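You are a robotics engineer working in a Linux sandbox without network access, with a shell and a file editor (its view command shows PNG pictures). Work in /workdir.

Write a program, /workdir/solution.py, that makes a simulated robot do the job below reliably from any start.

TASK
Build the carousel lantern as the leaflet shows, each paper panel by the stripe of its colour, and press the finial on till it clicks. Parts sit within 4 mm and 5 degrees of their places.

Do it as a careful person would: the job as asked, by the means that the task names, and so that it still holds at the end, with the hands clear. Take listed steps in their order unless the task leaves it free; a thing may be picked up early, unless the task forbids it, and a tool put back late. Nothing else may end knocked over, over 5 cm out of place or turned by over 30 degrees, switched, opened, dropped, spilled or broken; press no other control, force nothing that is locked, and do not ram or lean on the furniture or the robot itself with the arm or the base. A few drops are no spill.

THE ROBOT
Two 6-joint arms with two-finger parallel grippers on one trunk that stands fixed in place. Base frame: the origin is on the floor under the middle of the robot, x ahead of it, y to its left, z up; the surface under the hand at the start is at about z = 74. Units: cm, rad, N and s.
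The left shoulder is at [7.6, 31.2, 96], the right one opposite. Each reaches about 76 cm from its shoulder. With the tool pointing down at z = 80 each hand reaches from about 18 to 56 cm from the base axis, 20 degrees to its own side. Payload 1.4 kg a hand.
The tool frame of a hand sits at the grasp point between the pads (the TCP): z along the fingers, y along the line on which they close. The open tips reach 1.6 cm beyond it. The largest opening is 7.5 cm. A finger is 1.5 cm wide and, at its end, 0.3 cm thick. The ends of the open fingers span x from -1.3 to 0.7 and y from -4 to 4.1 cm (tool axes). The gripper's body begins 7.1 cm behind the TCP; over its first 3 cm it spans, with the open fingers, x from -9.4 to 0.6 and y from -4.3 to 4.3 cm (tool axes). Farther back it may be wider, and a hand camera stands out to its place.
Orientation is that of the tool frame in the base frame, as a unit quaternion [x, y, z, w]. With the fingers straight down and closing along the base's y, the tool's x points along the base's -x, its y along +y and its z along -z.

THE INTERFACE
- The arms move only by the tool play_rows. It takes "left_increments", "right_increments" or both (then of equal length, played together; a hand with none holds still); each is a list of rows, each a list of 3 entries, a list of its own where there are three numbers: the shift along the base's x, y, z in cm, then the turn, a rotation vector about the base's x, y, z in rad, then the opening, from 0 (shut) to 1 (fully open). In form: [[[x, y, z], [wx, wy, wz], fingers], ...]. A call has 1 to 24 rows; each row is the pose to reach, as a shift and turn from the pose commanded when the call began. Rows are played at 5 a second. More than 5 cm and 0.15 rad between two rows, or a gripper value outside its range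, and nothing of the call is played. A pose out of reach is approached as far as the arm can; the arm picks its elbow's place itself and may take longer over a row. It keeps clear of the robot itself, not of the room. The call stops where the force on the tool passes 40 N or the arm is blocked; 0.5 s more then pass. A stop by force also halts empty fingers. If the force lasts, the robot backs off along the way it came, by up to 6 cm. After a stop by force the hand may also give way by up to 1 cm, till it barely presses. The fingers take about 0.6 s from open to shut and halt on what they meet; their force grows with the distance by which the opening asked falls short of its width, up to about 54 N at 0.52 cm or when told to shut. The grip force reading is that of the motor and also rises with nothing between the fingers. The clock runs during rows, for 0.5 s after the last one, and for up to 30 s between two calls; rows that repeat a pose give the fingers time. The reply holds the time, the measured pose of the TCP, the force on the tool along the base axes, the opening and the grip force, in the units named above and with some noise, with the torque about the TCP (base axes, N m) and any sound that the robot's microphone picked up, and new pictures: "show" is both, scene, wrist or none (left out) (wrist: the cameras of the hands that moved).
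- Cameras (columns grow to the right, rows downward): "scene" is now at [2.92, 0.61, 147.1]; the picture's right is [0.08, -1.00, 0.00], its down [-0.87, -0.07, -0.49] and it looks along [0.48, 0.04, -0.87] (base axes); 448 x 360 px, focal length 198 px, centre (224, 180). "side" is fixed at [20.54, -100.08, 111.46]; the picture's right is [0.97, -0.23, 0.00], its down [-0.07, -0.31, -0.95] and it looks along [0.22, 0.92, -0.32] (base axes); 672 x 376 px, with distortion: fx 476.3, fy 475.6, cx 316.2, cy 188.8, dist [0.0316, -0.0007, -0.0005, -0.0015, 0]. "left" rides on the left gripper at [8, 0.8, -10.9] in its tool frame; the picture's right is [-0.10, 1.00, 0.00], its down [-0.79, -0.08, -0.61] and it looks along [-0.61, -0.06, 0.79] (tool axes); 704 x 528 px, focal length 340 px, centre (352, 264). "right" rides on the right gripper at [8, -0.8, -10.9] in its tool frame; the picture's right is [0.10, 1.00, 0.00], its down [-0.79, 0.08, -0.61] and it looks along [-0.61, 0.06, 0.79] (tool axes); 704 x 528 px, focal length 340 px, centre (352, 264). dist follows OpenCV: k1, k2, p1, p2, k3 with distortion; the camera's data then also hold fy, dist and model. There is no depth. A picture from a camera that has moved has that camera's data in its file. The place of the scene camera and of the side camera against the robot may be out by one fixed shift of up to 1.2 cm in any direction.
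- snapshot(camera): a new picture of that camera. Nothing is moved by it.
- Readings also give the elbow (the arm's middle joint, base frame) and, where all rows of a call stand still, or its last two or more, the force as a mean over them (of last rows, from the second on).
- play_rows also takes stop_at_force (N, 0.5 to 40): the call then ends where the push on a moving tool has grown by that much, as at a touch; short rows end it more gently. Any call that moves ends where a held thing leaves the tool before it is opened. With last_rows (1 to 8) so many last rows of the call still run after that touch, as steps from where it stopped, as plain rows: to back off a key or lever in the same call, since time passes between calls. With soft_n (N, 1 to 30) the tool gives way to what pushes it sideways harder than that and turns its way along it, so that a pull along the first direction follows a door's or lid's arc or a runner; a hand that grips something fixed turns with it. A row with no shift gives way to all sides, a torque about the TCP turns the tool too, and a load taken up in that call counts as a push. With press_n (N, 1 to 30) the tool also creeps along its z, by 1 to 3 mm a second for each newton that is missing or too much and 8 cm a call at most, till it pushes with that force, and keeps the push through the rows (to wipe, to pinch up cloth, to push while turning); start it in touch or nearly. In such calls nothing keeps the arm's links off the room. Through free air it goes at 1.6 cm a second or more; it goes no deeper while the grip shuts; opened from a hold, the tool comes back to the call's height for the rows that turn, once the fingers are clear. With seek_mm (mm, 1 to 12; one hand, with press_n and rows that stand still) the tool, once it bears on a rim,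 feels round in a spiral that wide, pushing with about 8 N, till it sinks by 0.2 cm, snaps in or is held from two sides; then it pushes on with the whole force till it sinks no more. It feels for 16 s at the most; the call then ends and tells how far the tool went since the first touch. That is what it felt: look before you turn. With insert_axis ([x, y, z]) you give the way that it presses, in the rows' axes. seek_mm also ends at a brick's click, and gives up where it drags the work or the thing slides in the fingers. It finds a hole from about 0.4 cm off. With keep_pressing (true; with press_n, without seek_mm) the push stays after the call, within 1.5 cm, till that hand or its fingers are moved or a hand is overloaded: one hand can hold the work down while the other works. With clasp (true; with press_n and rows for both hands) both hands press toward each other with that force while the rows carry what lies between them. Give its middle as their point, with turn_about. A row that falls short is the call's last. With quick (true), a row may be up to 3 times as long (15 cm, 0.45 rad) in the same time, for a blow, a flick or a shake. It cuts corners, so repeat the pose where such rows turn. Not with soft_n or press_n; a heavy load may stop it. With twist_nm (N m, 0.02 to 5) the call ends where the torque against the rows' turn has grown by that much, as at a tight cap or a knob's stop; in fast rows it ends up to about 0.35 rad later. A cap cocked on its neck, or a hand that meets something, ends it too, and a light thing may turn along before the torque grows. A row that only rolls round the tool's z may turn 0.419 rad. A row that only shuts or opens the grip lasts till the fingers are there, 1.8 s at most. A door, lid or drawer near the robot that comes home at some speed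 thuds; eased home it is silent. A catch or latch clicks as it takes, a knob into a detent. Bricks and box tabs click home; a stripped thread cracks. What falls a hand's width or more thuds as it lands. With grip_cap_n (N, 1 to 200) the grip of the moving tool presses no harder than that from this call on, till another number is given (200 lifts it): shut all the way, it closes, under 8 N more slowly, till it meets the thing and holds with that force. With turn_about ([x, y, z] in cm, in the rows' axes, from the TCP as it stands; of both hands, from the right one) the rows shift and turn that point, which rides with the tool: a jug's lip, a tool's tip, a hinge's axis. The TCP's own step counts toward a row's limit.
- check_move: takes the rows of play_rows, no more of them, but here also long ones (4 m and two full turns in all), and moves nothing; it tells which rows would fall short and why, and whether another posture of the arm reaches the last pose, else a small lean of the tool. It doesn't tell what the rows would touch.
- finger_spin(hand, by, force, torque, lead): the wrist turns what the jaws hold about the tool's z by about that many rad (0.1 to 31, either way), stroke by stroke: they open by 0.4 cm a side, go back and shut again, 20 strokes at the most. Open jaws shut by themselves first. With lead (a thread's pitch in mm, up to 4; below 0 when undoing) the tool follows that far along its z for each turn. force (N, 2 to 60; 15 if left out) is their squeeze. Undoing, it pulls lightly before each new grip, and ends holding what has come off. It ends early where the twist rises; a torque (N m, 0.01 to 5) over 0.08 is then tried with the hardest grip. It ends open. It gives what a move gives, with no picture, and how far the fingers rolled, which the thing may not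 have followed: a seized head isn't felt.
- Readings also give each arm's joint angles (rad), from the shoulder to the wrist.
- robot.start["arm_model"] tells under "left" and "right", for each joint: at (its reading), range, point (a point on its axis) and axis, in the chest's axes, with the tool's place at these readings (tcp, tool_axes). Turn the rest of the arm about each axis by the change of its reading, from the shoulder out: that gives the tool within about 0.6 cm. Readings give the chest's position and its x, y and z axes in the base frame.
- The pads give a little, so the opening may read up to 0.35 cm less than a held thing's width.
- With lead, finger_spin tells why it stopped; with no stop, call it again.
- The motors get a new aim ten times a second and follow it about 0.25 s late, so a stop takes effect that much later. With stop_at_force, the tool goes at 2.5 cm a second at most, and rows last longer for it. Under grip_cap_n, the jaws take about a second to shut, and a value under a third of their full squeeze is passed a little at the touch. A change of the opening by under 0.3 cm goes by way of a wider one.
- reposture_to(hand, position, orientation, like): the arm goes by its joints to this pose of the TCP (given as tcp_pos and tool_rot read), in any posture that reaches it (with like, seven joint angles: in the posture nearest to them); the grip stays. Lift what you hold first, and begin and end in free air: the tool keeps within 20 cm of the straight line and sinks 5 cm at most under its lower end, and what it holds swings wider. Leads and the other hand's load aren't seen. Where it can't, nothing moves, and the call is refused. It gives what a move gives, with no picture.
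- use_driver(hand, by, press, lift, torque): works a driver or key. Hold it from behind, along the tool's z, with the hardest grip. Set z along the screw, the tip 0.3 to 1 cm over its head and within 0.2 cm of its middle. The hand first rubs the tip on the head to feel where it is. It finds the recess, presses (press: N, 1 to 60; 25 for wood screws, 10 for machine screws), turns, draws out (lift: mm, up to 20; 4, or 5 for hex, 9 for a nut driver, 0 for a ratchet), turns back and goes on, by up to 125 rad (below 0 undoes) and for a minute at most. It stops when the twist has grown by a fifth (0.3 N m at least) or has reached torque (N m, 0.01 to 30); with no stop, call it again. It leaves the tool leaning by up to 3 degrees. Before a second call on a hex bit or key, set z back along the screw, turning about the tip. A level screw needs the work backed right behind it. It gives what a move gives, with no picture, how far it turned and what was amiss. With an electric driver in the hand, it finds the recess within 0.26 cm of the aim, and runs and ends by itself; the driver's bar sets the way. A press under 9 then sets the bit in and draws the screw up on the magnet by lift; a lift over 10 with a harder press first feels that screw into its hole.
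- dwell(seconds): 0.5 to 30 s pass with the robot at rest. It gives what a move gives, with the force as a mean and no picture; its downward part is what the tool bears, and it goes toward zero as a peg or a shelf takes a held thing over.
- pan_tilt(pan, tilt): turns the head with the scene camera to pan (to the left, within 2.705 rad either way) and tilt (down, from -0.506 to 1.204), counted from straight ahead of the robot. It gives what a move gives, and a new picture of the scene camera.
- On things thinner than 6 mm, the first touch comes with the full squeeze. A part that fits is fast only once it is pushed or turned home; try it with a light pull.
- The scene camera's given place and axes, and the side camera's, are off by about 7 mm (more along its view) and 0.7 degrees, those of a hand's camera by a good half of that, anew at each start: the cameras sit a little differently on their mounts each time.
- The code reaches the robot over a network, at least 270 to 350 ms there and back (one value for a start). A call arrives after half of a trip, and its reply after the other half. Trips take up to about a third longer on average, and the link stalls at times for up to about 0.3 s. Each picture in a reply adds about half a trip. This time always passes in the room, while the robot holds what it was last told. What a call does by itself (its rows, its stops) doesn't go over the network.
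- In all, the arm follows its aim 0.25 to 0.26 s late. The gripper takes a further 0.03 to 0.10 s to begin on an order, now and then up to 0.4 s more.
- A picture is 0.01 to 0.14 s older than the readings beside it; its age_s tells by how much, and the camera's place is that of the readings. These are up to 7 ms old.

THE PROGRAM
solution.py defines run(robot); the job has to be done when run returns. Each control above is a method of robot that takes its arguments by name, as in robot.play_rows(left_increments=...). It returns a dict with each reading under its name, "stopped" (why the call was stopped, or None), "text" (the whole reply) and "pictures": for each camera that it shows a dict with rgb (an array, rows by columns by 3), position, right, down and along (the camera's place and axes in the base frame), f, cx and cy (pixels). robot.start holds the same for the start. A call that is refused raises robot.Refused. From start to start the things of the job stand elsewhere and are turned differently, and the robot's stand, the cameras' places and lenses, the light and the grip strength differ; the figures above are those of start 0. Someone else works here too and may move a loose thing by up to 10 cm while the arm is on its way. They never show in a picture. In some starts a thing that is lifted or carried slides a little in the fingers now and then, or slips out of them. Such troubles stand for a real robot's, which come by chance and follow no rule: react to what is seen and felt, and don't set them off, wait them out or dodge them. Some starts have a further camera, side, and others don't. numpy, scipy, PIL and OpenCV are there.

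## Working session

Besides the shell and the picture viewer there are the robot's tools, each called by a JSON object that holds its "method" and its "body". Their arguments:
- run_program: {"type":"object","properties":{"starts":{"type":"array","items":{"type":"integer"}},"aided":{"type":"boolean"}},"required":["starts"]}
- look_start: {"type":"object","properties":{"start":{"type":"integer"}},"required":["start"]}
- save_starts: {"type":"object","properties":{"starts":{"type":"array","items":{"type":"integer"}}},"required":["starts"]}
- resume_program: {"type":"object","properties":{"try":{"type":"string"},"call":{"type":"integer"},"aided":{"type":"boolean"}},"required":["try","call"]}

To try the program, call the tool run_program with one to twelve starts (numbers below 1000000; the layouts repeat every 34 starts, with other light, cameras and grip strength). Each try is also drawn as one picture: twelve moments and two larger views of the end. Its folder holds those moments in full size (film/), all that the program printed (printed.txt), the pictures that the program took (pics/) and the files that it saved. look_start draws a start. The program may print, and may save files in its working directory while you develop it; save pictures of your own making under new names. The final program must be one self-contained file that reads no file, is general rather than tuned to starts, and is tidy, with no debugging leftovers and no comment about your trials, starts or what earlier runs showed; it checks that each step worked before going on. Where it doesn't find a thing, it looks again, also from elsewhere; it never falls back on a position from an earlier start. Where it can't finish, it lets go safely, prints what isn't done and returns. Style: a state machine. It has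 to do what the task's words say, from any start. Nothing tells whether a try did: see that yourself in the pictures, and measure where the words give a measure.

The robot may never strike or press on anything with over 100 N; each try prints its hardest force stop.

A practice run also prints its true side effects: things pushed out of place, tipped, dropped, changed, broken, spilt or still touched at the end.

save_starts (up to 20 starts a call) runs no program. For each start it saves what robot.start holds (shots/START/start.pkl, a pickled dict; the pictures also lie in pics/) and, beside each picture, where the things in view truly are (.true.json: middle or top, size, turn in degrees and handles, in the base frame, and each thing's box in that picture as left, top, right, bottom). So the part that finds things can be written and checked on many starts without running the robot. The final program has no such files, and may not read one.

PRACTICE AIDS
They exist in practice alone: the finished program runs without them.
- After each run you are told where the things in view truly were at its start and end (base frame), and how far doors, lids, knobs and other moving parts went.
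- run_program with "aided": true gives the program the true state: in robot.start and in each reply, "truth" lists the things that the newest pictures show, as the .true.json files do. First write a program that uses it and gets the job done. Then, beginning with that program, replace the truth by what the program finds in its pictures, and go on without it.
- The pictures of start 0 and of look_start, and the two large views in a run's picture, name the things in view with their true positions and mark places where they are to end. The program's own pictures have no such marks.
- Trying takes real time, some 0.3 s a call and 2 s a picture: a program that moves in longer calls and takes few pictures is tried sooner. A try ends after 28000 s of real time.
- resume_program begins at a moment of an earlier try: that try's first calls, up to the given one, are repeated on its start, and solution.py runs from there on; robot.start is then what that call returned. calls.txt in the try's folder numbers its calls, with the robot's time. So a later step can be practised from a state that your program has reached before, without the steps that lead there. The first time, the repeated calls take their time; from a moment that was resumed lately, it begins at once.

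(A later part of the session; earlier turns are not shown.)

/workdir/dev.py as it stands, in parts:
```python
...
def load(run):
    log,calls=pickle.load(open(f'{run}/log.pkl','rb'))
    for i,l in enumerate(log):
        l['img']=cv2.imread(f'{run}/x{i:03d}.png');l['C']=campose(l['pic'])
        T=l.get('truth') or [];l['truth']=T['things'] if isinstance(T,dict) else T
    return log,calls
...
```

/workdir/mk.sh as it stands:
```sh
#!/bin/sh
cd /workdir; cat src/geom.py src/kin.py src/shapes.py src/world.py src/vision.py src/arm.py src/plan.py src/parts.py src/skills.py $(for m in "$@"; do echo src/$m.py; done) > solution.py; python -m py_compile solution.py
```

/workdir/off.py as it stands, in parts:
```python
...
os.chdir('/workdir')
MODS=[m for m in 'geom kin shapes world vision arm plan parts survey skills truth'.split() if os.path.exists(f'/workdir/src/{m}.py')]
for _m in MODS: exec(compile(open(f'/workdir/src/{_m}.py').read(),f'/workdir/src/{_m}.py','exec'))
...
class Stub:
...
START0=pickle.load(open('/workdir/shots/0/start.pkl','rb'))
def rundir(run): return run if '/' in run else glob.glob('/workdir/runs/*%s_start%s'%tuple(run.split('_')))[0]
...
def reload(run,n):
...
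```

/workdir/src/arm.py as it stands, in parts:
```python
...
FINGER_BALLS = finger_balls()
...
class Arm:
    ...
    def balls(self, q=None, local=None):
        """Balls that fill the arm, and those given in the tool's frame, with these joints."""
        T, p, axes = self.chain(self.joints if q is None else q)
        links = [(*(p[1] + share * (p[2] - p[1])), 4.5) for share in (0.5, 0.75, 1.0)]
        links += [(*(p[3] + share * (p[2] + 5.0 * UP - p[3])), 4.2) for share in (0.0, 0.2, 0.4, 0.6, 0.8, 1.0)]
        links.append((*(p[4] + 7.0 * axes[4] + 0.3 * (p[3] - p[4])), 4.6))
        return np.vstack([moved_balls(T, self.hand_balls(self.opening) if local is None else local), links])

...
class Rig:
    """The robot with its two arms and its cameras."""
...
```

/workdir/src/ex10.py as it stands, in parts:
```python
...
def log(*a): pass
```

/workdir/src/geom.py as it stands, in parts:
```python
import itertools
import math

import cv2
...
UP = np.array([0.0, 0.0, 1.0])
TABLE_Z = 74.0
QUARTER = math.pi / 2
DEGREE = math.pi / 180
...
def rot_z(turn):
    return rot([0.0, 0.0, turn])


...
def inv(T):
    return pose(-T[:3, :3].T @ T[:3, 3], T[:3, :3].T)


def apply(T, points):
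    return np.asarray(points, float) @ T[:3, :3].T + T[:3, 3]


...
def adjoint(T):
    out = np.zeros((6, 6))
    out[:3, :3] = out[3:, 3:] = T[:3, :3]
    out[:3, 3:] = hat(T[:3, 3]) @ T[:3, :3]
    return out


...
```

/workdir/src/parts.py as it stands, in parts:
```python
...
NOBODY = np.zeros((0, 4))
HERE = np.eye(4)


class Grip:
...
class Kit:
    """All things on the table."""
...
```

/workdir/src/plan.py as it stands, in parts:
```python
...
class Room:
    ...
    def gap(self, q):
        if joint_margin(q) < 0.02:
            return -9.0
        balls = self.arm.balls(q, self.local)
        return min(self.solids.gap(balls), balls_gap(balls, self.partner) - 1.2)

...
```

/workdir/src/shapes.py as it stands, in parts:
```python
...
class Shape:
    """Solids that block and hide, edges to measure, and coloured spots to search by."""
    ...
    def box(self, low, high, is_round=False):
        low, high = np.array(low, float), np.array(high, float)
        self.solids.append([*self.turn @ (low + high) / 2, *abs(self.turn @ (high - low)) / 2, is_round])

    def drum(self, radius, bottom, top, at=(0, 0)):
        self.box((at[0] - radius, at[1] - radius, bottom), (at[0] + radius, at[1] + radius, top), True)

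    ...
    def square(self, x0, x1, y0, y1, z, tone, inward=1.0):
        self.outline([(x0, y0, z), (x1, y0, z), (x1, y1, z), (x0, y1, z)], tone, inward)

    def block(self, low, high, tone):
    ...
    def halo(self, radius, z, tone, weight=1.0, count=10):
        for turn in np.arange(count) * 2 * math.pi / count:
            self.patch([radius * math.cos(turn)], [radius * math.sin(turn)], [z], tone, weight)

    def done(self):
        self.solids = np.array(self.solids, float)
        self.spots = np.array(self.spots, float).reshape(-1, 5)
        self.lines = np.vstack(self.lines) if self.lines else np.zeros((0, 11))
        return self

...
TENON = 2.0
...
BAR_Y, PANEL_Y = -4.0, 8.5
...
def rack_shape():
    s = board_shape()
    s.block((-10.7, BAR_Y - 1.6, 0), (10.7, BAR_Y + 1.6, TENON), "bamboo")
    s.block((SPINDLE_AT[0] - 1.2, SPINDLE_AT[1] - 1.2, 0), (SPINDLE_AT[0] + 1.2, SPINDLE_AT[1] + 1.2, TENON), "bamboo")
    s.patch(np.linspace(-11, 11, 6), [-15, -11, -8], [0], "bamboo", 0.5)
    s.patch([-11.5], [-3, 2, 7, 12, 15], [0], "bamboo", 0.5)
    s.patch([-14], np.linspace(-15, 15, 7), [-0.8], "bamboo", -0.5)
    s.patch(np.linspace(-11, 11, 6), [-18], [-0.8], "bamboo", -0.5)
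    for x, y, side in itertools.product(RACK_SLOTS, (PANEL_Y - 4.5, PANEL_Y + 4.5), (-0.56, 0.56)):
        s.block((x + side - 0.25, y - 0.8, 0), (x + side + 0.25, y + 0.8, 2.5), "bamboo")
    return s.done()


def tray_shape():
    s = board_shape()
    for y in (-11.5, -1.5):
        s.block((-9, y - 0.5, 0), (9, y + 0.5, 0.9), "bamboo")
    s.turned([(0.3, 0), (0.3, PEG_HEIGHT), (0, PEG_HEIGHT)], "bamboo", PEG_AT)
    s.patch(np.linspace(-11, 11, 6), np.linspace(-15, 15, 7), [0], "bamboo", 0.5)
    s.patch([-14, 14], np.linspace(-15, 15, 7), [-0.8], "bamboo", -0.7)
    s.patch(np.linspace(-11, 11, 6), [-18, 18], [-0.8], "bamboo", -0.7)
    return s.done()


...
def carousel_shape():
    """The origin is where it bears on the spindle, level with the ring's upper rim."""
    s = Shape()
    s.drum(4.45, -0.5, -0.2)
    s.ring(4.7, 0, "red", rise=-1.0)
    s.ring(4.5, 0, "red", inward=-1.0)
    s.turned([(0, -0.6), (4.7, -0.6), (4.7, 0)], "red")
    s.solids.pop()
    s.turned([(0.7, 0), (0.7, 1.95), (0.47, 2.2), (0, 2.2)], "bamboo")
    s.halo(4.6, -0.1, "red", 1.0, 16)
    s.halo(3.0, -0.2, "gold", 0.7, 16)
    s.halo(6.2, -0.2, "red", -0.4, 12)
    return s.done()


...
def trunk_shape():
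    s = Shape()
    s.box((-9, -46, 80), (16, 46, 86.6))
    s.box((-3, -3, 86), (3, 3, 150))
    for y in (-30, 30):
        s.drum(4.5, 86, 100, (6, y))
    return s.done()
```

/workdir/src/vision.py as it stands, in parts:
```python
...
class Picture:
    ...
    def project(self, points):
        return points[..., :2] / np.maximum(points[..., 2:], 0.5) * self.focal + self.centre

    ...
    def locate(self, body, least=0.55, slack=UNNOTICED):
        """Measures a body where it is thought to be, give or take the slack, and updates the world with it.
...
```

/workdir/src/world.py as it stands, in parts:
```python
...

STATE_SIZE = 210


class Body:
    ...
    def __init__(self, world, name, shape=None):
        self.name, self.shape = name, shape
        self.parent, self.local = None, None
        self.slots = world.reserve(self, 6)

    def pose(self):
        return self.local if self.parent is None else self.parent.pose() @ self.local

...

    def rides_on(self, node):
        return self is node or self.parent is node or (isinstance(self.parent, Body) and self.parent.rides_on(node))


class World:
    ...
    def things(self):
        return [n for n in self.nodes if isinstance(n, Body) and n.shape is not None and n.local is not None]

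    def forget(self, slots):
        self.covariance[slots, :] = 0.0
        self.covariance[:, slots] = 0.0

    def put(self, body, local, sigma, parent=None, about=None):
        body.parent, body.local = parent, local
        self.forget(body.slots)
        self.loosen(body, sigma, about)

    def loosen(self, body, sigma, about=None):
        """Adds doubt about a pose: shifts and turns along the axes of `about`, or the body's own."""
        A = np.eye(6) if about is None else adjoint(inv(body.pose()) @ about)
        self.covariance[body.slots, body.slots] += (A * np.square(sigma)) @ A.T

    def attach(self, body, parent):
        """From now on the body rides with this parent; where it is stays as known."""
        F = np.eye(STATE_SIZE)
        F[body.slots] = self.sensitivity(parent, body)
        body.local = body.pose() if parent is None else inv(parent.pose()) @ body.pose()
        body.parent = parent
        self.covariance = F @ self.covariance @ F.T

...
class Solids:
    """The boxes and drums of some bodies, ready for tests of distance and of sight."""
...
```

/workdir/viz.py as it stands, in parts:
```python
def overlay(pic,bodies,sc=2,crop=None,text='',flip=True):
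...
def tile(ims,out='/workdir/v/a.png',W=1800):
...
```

```bash
cd /workdir && cat > an11.py <<'EOF'
exec(open('off.py').read())
import re
D=sum((pickle.load(open(f'runs/013_start{s}/checks.pkl','rb')) for s in (3,16)),[])
print(D[0][-1]);print([d[-1] for d in D if 'body' in d[-1]][0]);print([d[-1] for d in D if 'other arm' in d[-1]][0])
rig=Rig(Stub(START0));kit=Kit(rig);L,R=rig.arms;tr=Solids([(kit.trunk.shape,HERE)])
nf=2*len(FINGER_BALLS);npalm=nf+16
names=['fing']*nf+['palm']*16+['neck']*2+['wrist']+['brk']*4+['cam']+['upper']*3+['fore']*6+['motor']
rows=[]
for tag,h,q,qo,o,oo,t in D:
    L.opening=o;R.opening=oo;b=L.balls(q)
    bad=re.findall(r"row (\d): ([^;)]*)",t)
    if tag=='trunk':
        gs=[tr.gap(x[None]) for x in b];k=int(np.argmin(gs));rows.append((tag,names[k],gs[k],bad,b[k,:3]))
    else:
        c=R.balls(qo);G=cdist(b[:,:3],c[:,:3])-b[:,3:]-c[:,3];i,j=np.unravel_index(G.argmin(),G.shape);rows.append((tag,names[i]+'-'+names[j],G[i,j],bad,b[i,:3]))
for key in sorted(set((r[0],r[1]) for r in rows)):
    rr=sorted([r for r in rows if r[:2]==key],key=lambda r:r[2])
    print(key,' '.join('%.1f%s'%(r[2],'' if not r[3] else 'X' if any(b[0]=='3' and 'meet' in b[1] for b in r[3]) else '?') for r in rr))
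EOF
python an11.py
```

```text
every row is in reach
left hand would fall short: row 3 (row 3: the arm would meet the robot's body; short by 8.2 cm and 0.0 rad; no clear posture reaches the last pose from here; it does with the tool turned by [-0.192, 0.175, -0.052] rad about the base axes)Traceback (most recent call last):
  File "/workdir/an11.py", line 4, in <module>
    print(D[0][-1]);print([d[-1] for d in D if 'body' in d[-1]][0]);print([d[-1] for d in D if 'other arm' in d[-1]][0])
                                                                          ~~~~~~~~~~~~~~~~~~~~~~~~~~~~~~~~~~~~~~~~~~^^^
IndexError: list index out of range
```

```bash
cd /workdir && sed -i 's/^print(D\[0\].*$/import collections;print(collections.Counter((d[0],re.sub(r"[-0-9.]+","#",d[-1])[:150]) for d in D))/' an11.py && python an11.py
```

```text
Counter({('arm', 'every row is in reach'): 481, ('trunk', 'every row is in reach'): 167, ('trunk', "left hand would fall short: row # (row #: the arm would meet the robot's body; short by # cm and # rad; no clear posture reaches the last pose from he"): 39, ('arm', 'left hand would fall short: row # (row #: joint # at its end (# is at the shoulder); short by # cm and # rad; another posture of the arm reaches the l'): 37, ('trunk', 'left hand would fall short: row # (row #: joint # at its end (# is at the shoulder); short by # cm and # rad; another posture of the arm reaches the l'): 29, ('arm', 'left hand would fall short: row #, # (row #: joint # at its end (# is at the shoulder); short by # cm and # rad; another posture of the arm reaches th'): 18, ('trunk', 'left hand would fall short: row #, # (row #: joint # at its end (# is at the shoulder); short by # cm and # rad; another posture of the arm reaches th'): 13, ('trunk', "left hand would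 fall short: row # (row #: the arm would meet the robot's body; short by # cm and # rad; another posture of the arm reaches the last po"): 5, ('trunk', 'left hand would fall short: row #, # (row #: joint # at its end (# is at the shoulder); short by # cm and # rad; no clear posture reaches the last pos'): 4, ('arm', 'left hand would fall short: row # (row #: joint #, # at its end (# is at the shoulder); short by # cm and # rad; another posture of the arm reaches th'): 2, ('arm', "left hand would fall short: row #, # (row #: the arm would meet the robot's body; short by # cm and # rad; another posture of the arm reaches the last"): 1, ('trunk', 'left hand would fall short: row #, #, # (row #: joint # at its end (# is at the shoulder); short by # cm and # rad; another posture of the arm reaches'): 1, ('trunk', 'left hand would fall short: row #, #, # (row #: joint # at its end (# is at the shoulder); short by # cm and # rad; no clear posture reaches the last '): 1, ('trunk', 'left hand would fall short: row # (row #: joint # at its end (# is at the shoulder); short by # cm and # rad; no clear posture reaches the last pose f'): 1, ('arm', "left hand would fall short: row # (row #: the arm would meet the robot's body; short by # cm and # rad; another posture of the arm reaches the last po"): 1})
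('arm', 'brk-fing') 4.3
('arm', 'fing-brk') 2.5 2.7
('arm', 'fing-cam') 4.4
('arm', 'fing-fing') 0.0 0.1 0.1 0.2? 0.3 0.3 0.3 0.4 0.4 0.4 0.4 0.4 0.5 0.5 0.5 0.5 0.5 0.5? 0.6 0.6 0.6 0.6 0.6 0.6 0.7? 0.7 0.7 0.7 0.7 0.7 0.7? 0.7 0.7 0.7 0.7 0.8 0.8 0.8 0.8 0.8 0.8 0.8? 0.8 0.8? 0.8 0.8 0.9 0.9 0.9 1.0 1.0 1.0 1.0 1.0 1.0 1.0 1.0 1.1 1.1 1.1 1.1 1.1 1.1 1.1 1.1? 1.1 1.2 1.2 1.2 1.2 1.2 1.3 1.3 1.3? 1.3 1.4 1.4 1.4 1.4 1.4 1.4 1.4 1.4 1.4? 1.4 1.5 1.5 1.5 1.5? 1.5 1.5 1.6 1.6 1.6 1.6 1.6 1.6? 1.6 1.6 1.6 1.6 1.7 1.7 1.7 1.7? 1.7 1.7 1.7 1.7 1.7 1.7? 1.7 1.7 1.8 1.8 1.8 1.8 1.8 1.8 1.8? 1.8 1.9 1.9 1.9 1.9? 1.9? 1.9 1.9 1.9 1.9 1.9? 1.9 2.0 2.0 2.0 2.0 2.0 2.0 2.0 2.0 2.0 2.0 2.0? 2.0 2.0 2.0 2.0? 2.1 2.1 2.1 2.1? 2.1 2.2 2.2 2.2? 2.2 2.2 2.2? 2.2 2.2 2.2 2.2 2.2 2.3 2.3 2.3 2.3? 2.3 2.3? 2.3? 2.3 2.3 2.3 2.4? 2.4 2.4 2.4 2.4? 2.4 2.4 2.5 2.5 2.5 2.5 2.5 2.5 2.5 2.5 2.5 2.5 2.6 2.6 2.6 2.6 2.6 2.6? 2.6 2.7 2.7 2.7 2.7? 2.7 2.7 2.7 2.8 2.8 2.8 2.8 2.8 2.8 2.8? 2.9 2.9 2.9 2.9 2.9 2.9? 2.9 2.9? 2.9 2.9 2.9 2.9 3.0 3.0 3.0 3.0 3.0 3.0 3.1 3.1 3.1? 3.1? 3.1 3.1 3.1 3.1 3.1? 3.1 3.2 3.2 3.2 3.2 3.2 3.2 3.2 3.2 3.2? 3.2 3.3 3.3 3.3 3.3 3.3? 3.4 3.4 3.4 3.4 3.4 3.4 3.4 3.4 3.4 3.4 3.5 3.5 3.5 3.5? 3.5 3.5 3.5 3.5? 3.5 3.5 3.5 3.6 3.6? 3.6 3.6 3.6? 3.6 3.6 3.7 3.7? 3.7? 3.7 3.7 3.7 3.7 3.7 3.8 3.8 3.8 3.9 3.9 3.9 3.9 3.9 3.9 3.9 3.9 3.9 3.9 4.0 4.0 4.0 4.0? 4.0 4.0 4.0 4.0 4.0 4.0 4.0 4.0 4.0 4.1 4.1 4.1 4.2 4.2 4.2 4.2 4.2 4.2 4.2 4.2 4.3 4.3 4.3 4.3 4.3 4.3 4.3 4.3? 4.3 4.4 4.4 4.4 4.4? 4.4 4.4 4.4? 4.4 4.4 4.4 4.4? 4.5 4.5 4.5 4.5 4.5 4.6 4.7 4.7 4.7?
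('arm', 'fing-fore') 1.1
('arm', 'fing-motor') 0.4 0.5?
('arm', 'fing-neck') 1.6 1.6 2.3
('arm', 'fing-palm') 0.2 0.2 0.3 0.3 0.5 0.5 0.5 0.6 0.6 0.6 0.6 0.7 0.7 0.8 0.8 0.8 0.8 0.8 0.8 0.8 0.9 0.9 1.0? 1.0 1.0 1.0 1.0 1.1 1.1 1.1 1.1 1.2 1.2 1.2 1.3? 1.3 1.3 1.3 1.4 1.4 1.4 1.4 1.4 1.5 1.5 1.6 1.6 1.6 1.6 1.6 1.7 1.7 1.8? 1.8 1.8 1.9 1.9 1.9 1.9 1.9 1.9? 2.0 2.0 2.0 2.1 2.1 2.1 2.1 2.1 2.2 2.2 2.2 2.2? 2.2 2.3 2.3 2.3 2.3 2.4 2.4 2.4 2.4 2.4 2.5 2.5? 2.6 2.6 2.6 2.7 2.7 2.7 2.7 2.7 2.7 2.7 2.8 2.8 2.8 2.8 2.8 2.9 2.9 2.9 2.9 3.1 3.2 3.3 3.3 3.3 3.4 3.5 3.5 3.7 3.7 3.7 3.7 3.8 3.8 3.9 3.9? 3.9? 3.9 3.9 4.0 4.0 4.0 4.1 4.3 4.4 4.5 4.5? 4.6 4.6
('arm', 'fing-wrist') 1.8 2.1
('arm', 'motor-cam') 4.2 4.7
('arm', 'motor-fing') 1.3
('arm', 'motor-fore') 3.3
('arm', 'motor-motor') 1.2
('arm', 'motor-palm') 3.3 3.4 4.0 4.3 4.6
('arm', 'palm-cam') 3.2
('arm', 'palm-fing') 1.3 1.5 1.6 1.8 2.0 2.4 2.4 2.6 2.6 2.8 2.9 2.9 3.0 3.1 3.1 3.1 3.4 3.5 3.7 3.7 3.7 4.3 4.4 4.5
('arm', 'palm-palm') 1.0 1.3 3.4 4.0
('trunk', 'cam') -0.9X -0.8X -0.8 -0.8X -0.8X -0.8? -0.7X -0.7X -0.7X -0.6X -0.6X -0.3X -0.3 -0.3X -0.2X -0.1 -0.1X -0.1 -0.0 -0.0X 0.1X 0.1 0.1X 0.2 0.2 0.2X 0.2X 0.3 0.3 0.3 0.3 0.4 0.4 0.4 0.4 0.4 0.5 0.5 0.6 0.6 0.6 0.6 0.7 0.7 0.7 0.7 0.7 0.8 0.8 0.8 0.9 1.0X 1.1 1.2 1.2 1.2 1.3 1.3 1.3 1.4 1.4? 1.5 1.6 1.7 1.7 1.7? 1.7 1.8 1.8 1.8 1.8 1.9 2.0 2.0 2.0? 2.1 2.1? 2.1? 2.2? 2.2 2.2 2.2 2.3 2.3 2.3 2.4 2.5 2.5 2.7? 2.7 2.7 2.7 2.7 2.8 2.8 2.9 2.9 2.9? 2.9 2.9 2.9? 2.9 3.0 3.1 3.1 3.2 3.2 3.3 3.4 3.5 3.6 3.7 3.8 3.8 3.8 3.9? 4.0
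('trunk', 'fing') -0.9X -0.8X -0.8? -0.7? -0.6? -0.6X -0.5X -0.5X -0.4X -0.4X -0.4? -0.3? -0.3X -0.3X -0.2X -0.1X 0.1X 0.1X 0.1X 0.3X 0.3X 0.3X 0.4X 0.4 0.5X 0.5? 0.5X 0.5X 0.7X 0.8X 0.8X 0.9 1.0 1.0 1.0 1.1? 1.1 1.2 1.2 1.3 1.3 1.4? 1.5 1.5 1.6 1.6 1.7 1.7 1.7 1.8 1.9 2.2 2.2 2.3 2.3 2.3? 2.3 2.4 2.4? 2.5 2.5? 2.7 2.7 2.7 2.9? 2.9? 3.1? 3.1 3.2 3.2 3.2? 3.2? 3.2 3.2 3.3 3.3 3.4 3.4 3.4? 3.4 3.4 3.5? 3.5? 3.5? 3.5? 3.6 3.6 3.7? 3.7 3.7 3.7 3.8 3.8 3.8? 3.8? 3.9? 4.0
('trunk', 'palm') 0.9X 0.9 1.4 1.4 3.1
('trunk', 'upper') 4.0? 4.0 4.0 4.0 4.0 4.0? 4.0 4.0? 4.0 4.0 4.0 4.0 4.0 4.0 4.0 4.0? 4.0 4.0 4.0 4.0 4.0 4.0? 4.0 4.0 4.0 4.0? 4.0? 4.0 4.0 4.0? 4.0? 4.0 4.0 4.0 4.0 4.0 4.0 4.0? 4.0? 4.0? 4.0?
```

```bash
cd /workdir && mkdir -p old && cp -r src old/src1 && python - <<'EOF'
import re
def sub(f,a,b,n=1):
    s=open(f).read();assert a in s,(f,a);open(f,'w').write(s.replace(a,b,n))
# geom
sub('src/geom.py','import itertools\nimport math\n','import contextlib\nimport enum\nimport itertools\nimport math\n')
sub('src/geom.py','TABLE_Z = 74.0\n','HERE = np.eye(4)\nTABLE_Z = 74.0\n')
# world
sub('src/world.py','''STATE_SIZE = 210
''','''STATE_SIZE = 200
''')
sub('src/world.py','''        self.name, self.shape = name, shape
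        self.parent, self.local = None, None
''','''        self.world, self.name, self.shape = world, name, shape
        self.parent, self.local = None, None
        self.is_snug = False      # it sits so firmly in its parent that the two are measured as one
''')
sub('src/world.py','''    def rides_on(self, node):
        return self is node or self.parent is node or (isinstance(self.parent, Body) and self.parent.rides_on(node))
''','''    def is_known(self):
        return self.local is not None and (not isinstance(self.parent, Body) or self.parent.is_known())

    def rides_on(self, node):
        return self is node or self.parent is node or (isinstance(self.parent, Body) and self.parent.rides_on(node))

    def family(self):
        """The body and all that rides on it, each with its pose in the body's frame."""
        riders = [n for n in self.world.nodes if isinstance(n, Body) and n.parent is self and n.local is not None]
        return [(self, HERE)] + [(b, rider.local @ T) for rider in riders for b, T in rider.family()]

    def spread(self, sigma, about=None):
        """The covariance, in the body's axes, of shifts and turns along the axes of a pose, or its own."""
        A = np.eye(6) if about is None else adjoint(inv(self.pose()) @ about)
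        return (A * np.square(sigma)) @ A.T
''')
sub('src/world.py','n.shape is not None and n.local is not None]','n.shape is not None and n.is_known()]')
sub('src/world.py','''    def forget(self, slots):
        self.covariance[slots, :] = 0.0
        self.covariance[:, slots] = 0.0

    def put(self, body, local, sigma, parent=None, about=None):
        body.parent, body.local = parent, local
        self.forget(body.slots)
        self.loosen(body, sigma, about)

    def loosen(self, body, sigma, about=None):
        """Adds doubt about a pose: shifts and turns along the axes of `about`, or the body's own."""
        A = np.eye(6) if about is None else adjoint(inv(body.pose()) @ about)
        self.covariance[body.slots, body.slots] += (A * np.square(sigma)) @ A.T
''','''    def put(self, body, local, sigma, parent=None, about=None):
        body.parent, body.local, body.is_snug = parent, local, False
        self.covariance[body.slots, :] = 0.0
        self.covariance[:, body.slots] = 0.0
        self.loosen(body, sigma, about)

    def loosen(self, body, sigma, about=None):
        self.covariance[body.slots, body.slots] += body.spread(sigma, about)
''')
sub('src/world.py','        body.parent = parent\n        self.covariance = F','        body.parent, body.is_snug = parent, False\n        self.covariance = F')
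# shapes
sub('src/shapes.py','''    s.block((-10.7, BAR_Y - 1.6, 0), (10.7, BAR_Y + 1.6, TENON), "bamboo")
''','')
sub('src/shapes.py','''def tray_shape():''','''def bar_shape():
    s = Shape()
    s.block((-10.7, -1.6, 0), (10.7, 1.6, TENON), "bamboo")
    return s.done()


def tray_shape():''')
sub('src/shapes.py','''    s.halo(4.6, -0.1, "red", 1.0, 16)
''','''    for turn in np.arange(14) * math.pi / 7:
        s.drum(0.3, -3.55, -0.6, 4.35 * rot_z(turn)[:2, 0])
    s.halo(4.6, -0.1, "red", 1.0, 16)
''')
sub('src/shapes.py','s.box((-9, -46, 80), (16, 46, 86.6))','s.box((-10, -47, 79.2), (16.9, 47, 87.4))')
EOF
cat > /tmp/ed.py <<'EOF'
def sub(f,a,b,n=1):
    f='/workdir/src/'+f+'.py';s=open(f).read();assert a in s,(f,a);open(f,'w').write(s.replace(a,b,n))
def cut(f,a,b,new):
    f='/workdir/src/'+f+'.py';s=open(f).read();i=s.index(a);j=s.index(b,i+1) if b else len(s);open(f,'w').write(s[:i]+new+s[j:])
EOF
cp /tmp/ed.py ed.py; grep -n "MISS" runs/012_start23/log.txt | head -20; grep -c MISS runs/012*/log.txt; grep -h -A1 "PIC" runs/012_start23/log.txt | head -5
```

```text
52:  79     MISS spindle 0.51 chi 1 len 473 
56:  86     MISS spindle 0.52 chi 2 len 477 
58:  86     MISS base 0.51 chi 1 len 1169 
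62:  90     MISS spindle 0.50 chi 2 len 483 
64:  90     MISS base 0.49 chi 5 len 1153 
70:  93     MISS spindle 0.48 chi 2 len 477 
72:  93     MISS base 0.53 chi 7 len 1140 
73:  93     MISS spindle 0.52 chi 0 len 91 
77:  98     MISS spindle 0.50 chi 2 len 451 
79:  98     MISS base 0.52 chi 6 len 1112 
84: 105     MISS spindle 0.47 chi 3 len 487 
86: 105     MISS base 0.54 chi 7 len 1129 
94: 111     MISS spindle 0.52 chi 3 len 487 
102: 114     MISS spindle 0.52 chi 95 len 482 
104: 114     MISS base 0.54 chi 1 len 1155 
110: 117     MISS spindle 0.45 chi 15 len 470 
112: 117     MISS base 0.55 chi 3 len 1159 
117: 122     MISS spindle 0.53 chi 152 len 461 
119: 122     MISS base 0.53 chi 4 len 1136 
124: 127     MISS spindle 0.46 chi 39 len 478 
runs/012_start0/log.txt:6
runs/012_start11/log.txt:8
runs/012_start12/log.txt:40
runs/012_start16/log.txt:0
runs/012_start20/log.txt:0
runs/012_start23/log.txt:135
runs/012_start25/log.txt:19
runs/012_start32/log.txt:5
runs/012_start33/log.txt:7
runs/012_start36/log.txt:3
runs/012_start7/log.txt:7
runs/012_start9/log.txt:14
   9   PIC 1 scene call 4
   9 go left 3 gap 4.32 from 4.57
  21   PIC 2 left call 7
  21     see base 0.92 chi 0 len 1887 mm[-11.8 15.4 -15.1] deg[2.1 3.5 -0.5]
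--
```

```bash
cd /workdir && diff -rq old/src1 src; diff old/src1/world.py src/world.py | head -70; sed -n 48,75p runs/012_start23/log.txt | grep -v nudge
```

```text
Files old/src1/geom.py and src/geom.py differ
Files old/src1/shapes.py and src/shapes.py differ
Files old/src1/world.py and src/world.py differ
5c5
< STATE_SIZE = 210
---
> STATE_SIZE = 200
12c12
<         self.name, self.shape = name, shape
---
>         self.world, self.name, self.shape = world, name, shape
13a14
>         self.is_snug = False      # it sits so firmly in its parent that the two are measured as one
27a29,31
>     def is_known(self):
>         return self.local is not None and (not isinstance(self.parent, Body) or self.parent.is_known())
> 
30a35,44
>     def family(self):
>         """The body and all that rides on it, each with its pose in the body's frame."""
>         riders = [n for n in self.world.nodes if isinstance(n, Body) and n.parent is self and n.local is not None]
>         return [(self, HERE)] + [(b, rider.local @ T) for rider in riders for b, T in rider.family()]
> 
>     def spread(self, sigma, about=None):
>         """The covariance, in the body's axes, of shifts and turns along the axes of a pose, or its own."""
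>         A = np.eye(6) if about is None else adjoint(inv(self.pose()) @ about)
>         return (A * np.square(sigma)) @ A.T
> 
45,49c59
<         return [n for n in self.nodes if isinstance(n, Body) and n.shape is not None and n.local is not None]
< 
<     def forget(self, slots):
<         self.covariance[slots, :] = 0.0
<         self.covariance[:, slots] = 0.0
---
>         return [n for n in self.nodes if isinstance(n, Body) and n.shape is not None and n.is_known()]
52,53c62,64
<         body.parent, body.local = parent, local
<         self.forget(body.slots)
---
>         body.parent, body.local, body.is_snug = parent, local, False
>         self.covariance[body.slots, :] = 0.0
>         self.covariance[:, body.slots] = 0.0
57,59c68
<         """Adds doubt about a pose: shifts and turns along the axes of `about`, or the body's own."""
<         A = np.eye(6) if about is None else adjoint(inv(body.pose()) @ about)
<         self.covariance[body.slots, body.slots] += (A * np.square(sigma)) @ A.T
---
>         self.covariance[body.slots, body.slots] += body.spread(sigma, about)
66c75
<         body.parent = parent
---
>         body.parent, body.is_snug = parent, False
  74 held mm[0.8 -0.4 -0.5] deg[-0.3 -0.9 0.2]
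  74 go left 3 gap 1.80 from 0.71
  79   PIC 13 left call 33
  79     see base 0.95 chi 3 len 1999 mm[-0.8 0.2 0.0] deg[0.1 -0.2 -0.1]
  79     MISS spindle 0.51 chi 1 len 473 
  79 go right 2 gap 4.11 from 3.13
  86   PIC 14 left call 35
  86     see base 0.96 chi 1 len 2005 mm[0.0 0.0 0.0] deg[-0.0 0.0 0.0]
  86     MISS spindle 0.52 chi 2 len 477 
  86   PIC 15 right call 36
  86     MISS base 0.51 chi 1 len 1169 
  86     see spindle 0.62 chi 0 len 90 mm[0.8 -1.5 -0.4] deg[-0.1 0.0 -0.1]
  90   PIC 16 left call 38
  90     see base 0.93 chi 3 len 2052 mm[-0.4 -0.2 -0.0] deg[0.1 0.1 -0.1]
  90     MISS spindle 0.50 chi 2 len 483 
  90   PIC 17 right call 39
  90     MISS base 0.49 chi 5 len 1153 
  90     see spindle 0.58 chi 0 len 93 mm[0.2 0.1 0.1] deg[0.0 -0.1 0.0]
  90   lined [ 0.1 -1.  -3. ] [ 0.2  0.1 -0.2]
  93   PIC 18 left call 41
  93     see base 0.93 chi 4 len 2086 mm[-0.3 -0.1 0.1] deg[-0.0 -0.0 -0.0]
  93     MISS spindle 0.48 chi 2 len 477 
  93   PIC 19 right call 42
  93     MISS base 0.53 chi 7 len 1140 
  93     MISS spindle 0.52 chi 0 len 91 
  93   lined [-0.2  0.4 -0. ] [ 0.3  0.  -1. ]
  98   PIC 20 left call 44
```

```bash
cd /workdir && sed 's#/workdir/src/#/workdir/old/src1/#g' off.py > offold.py && cat > t18.py <<'EOF'
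exec(open('offold.py').read())
ims=[]
for run,name in (('012_23','base'),('012_23','spindle'),('012_12','post 1'),('012_25','post 1'),('012_9','spindle'),('012_11','post 1')):
    n=None;L=[]
    for l in open(rundir(run)+'/log.txt'):
        if ' PIC ' in l: n=int(l.split()[2])
        elif 'MISS '+name in l: L.append((n,l.split('MISS')[1].strip()))
    if not L: continue
    n,t=L[len(L)//3];pic,B=reload(run,n);b=B[name];pic.locate(b,least=0.1)
    ims.append(overlay(pic,[b],1 if name=='base' else 2,None if name=='base' else 'auto',run+' '+t))
tile(ims)
EOF
python t18.py
```

```text
(no output)
```

View /workdir/v/a.png

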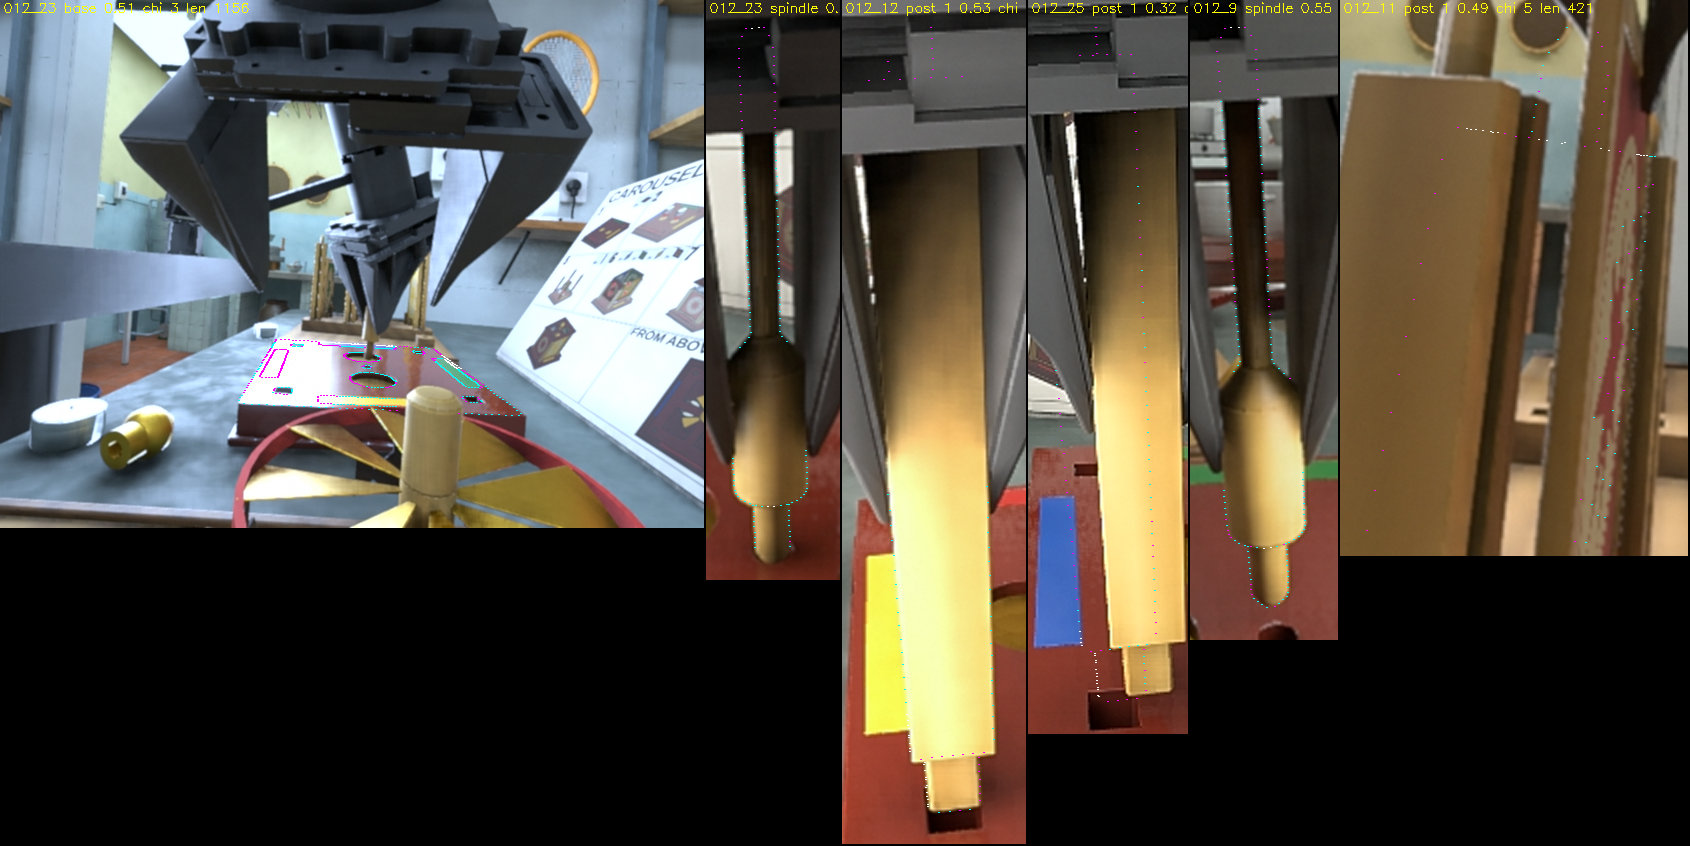

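```bash
cd /workdir && cat > t18.py <<'EOF'
exec(open('offold.py').read())
ims=[]
for run,n in (('012_23',16),('012_12',13),('012_23',17),('012_36',3)):
    pic,B=reload(run,n);arm=pic.camera.parent
    im=cv2.resize((np.clip(pic.rgb[:,:,::-1],0,1)**.6*255).astype(np.uint8),None,fx=1.25,fy=1.25)
    for z,c in ((-7.1,(0,0,255)),(-6.5,(0,255,0)),(-6,(255,255,0)),(-5.5,(255,0,255))):
        uv=pic.project(apply(inv(arm.camera.local),[(0.6,y,z) for y in np.linspace(-4.3,4.3,40)]))
        for u,v in uv*1.25: cv2.circle(im,(int(u),int(v)),1,c,-1)
    ims.append(im[::-1,::-1][:420])
tile(ims)
EOF
python t18.py
```

```text
(no output)
```

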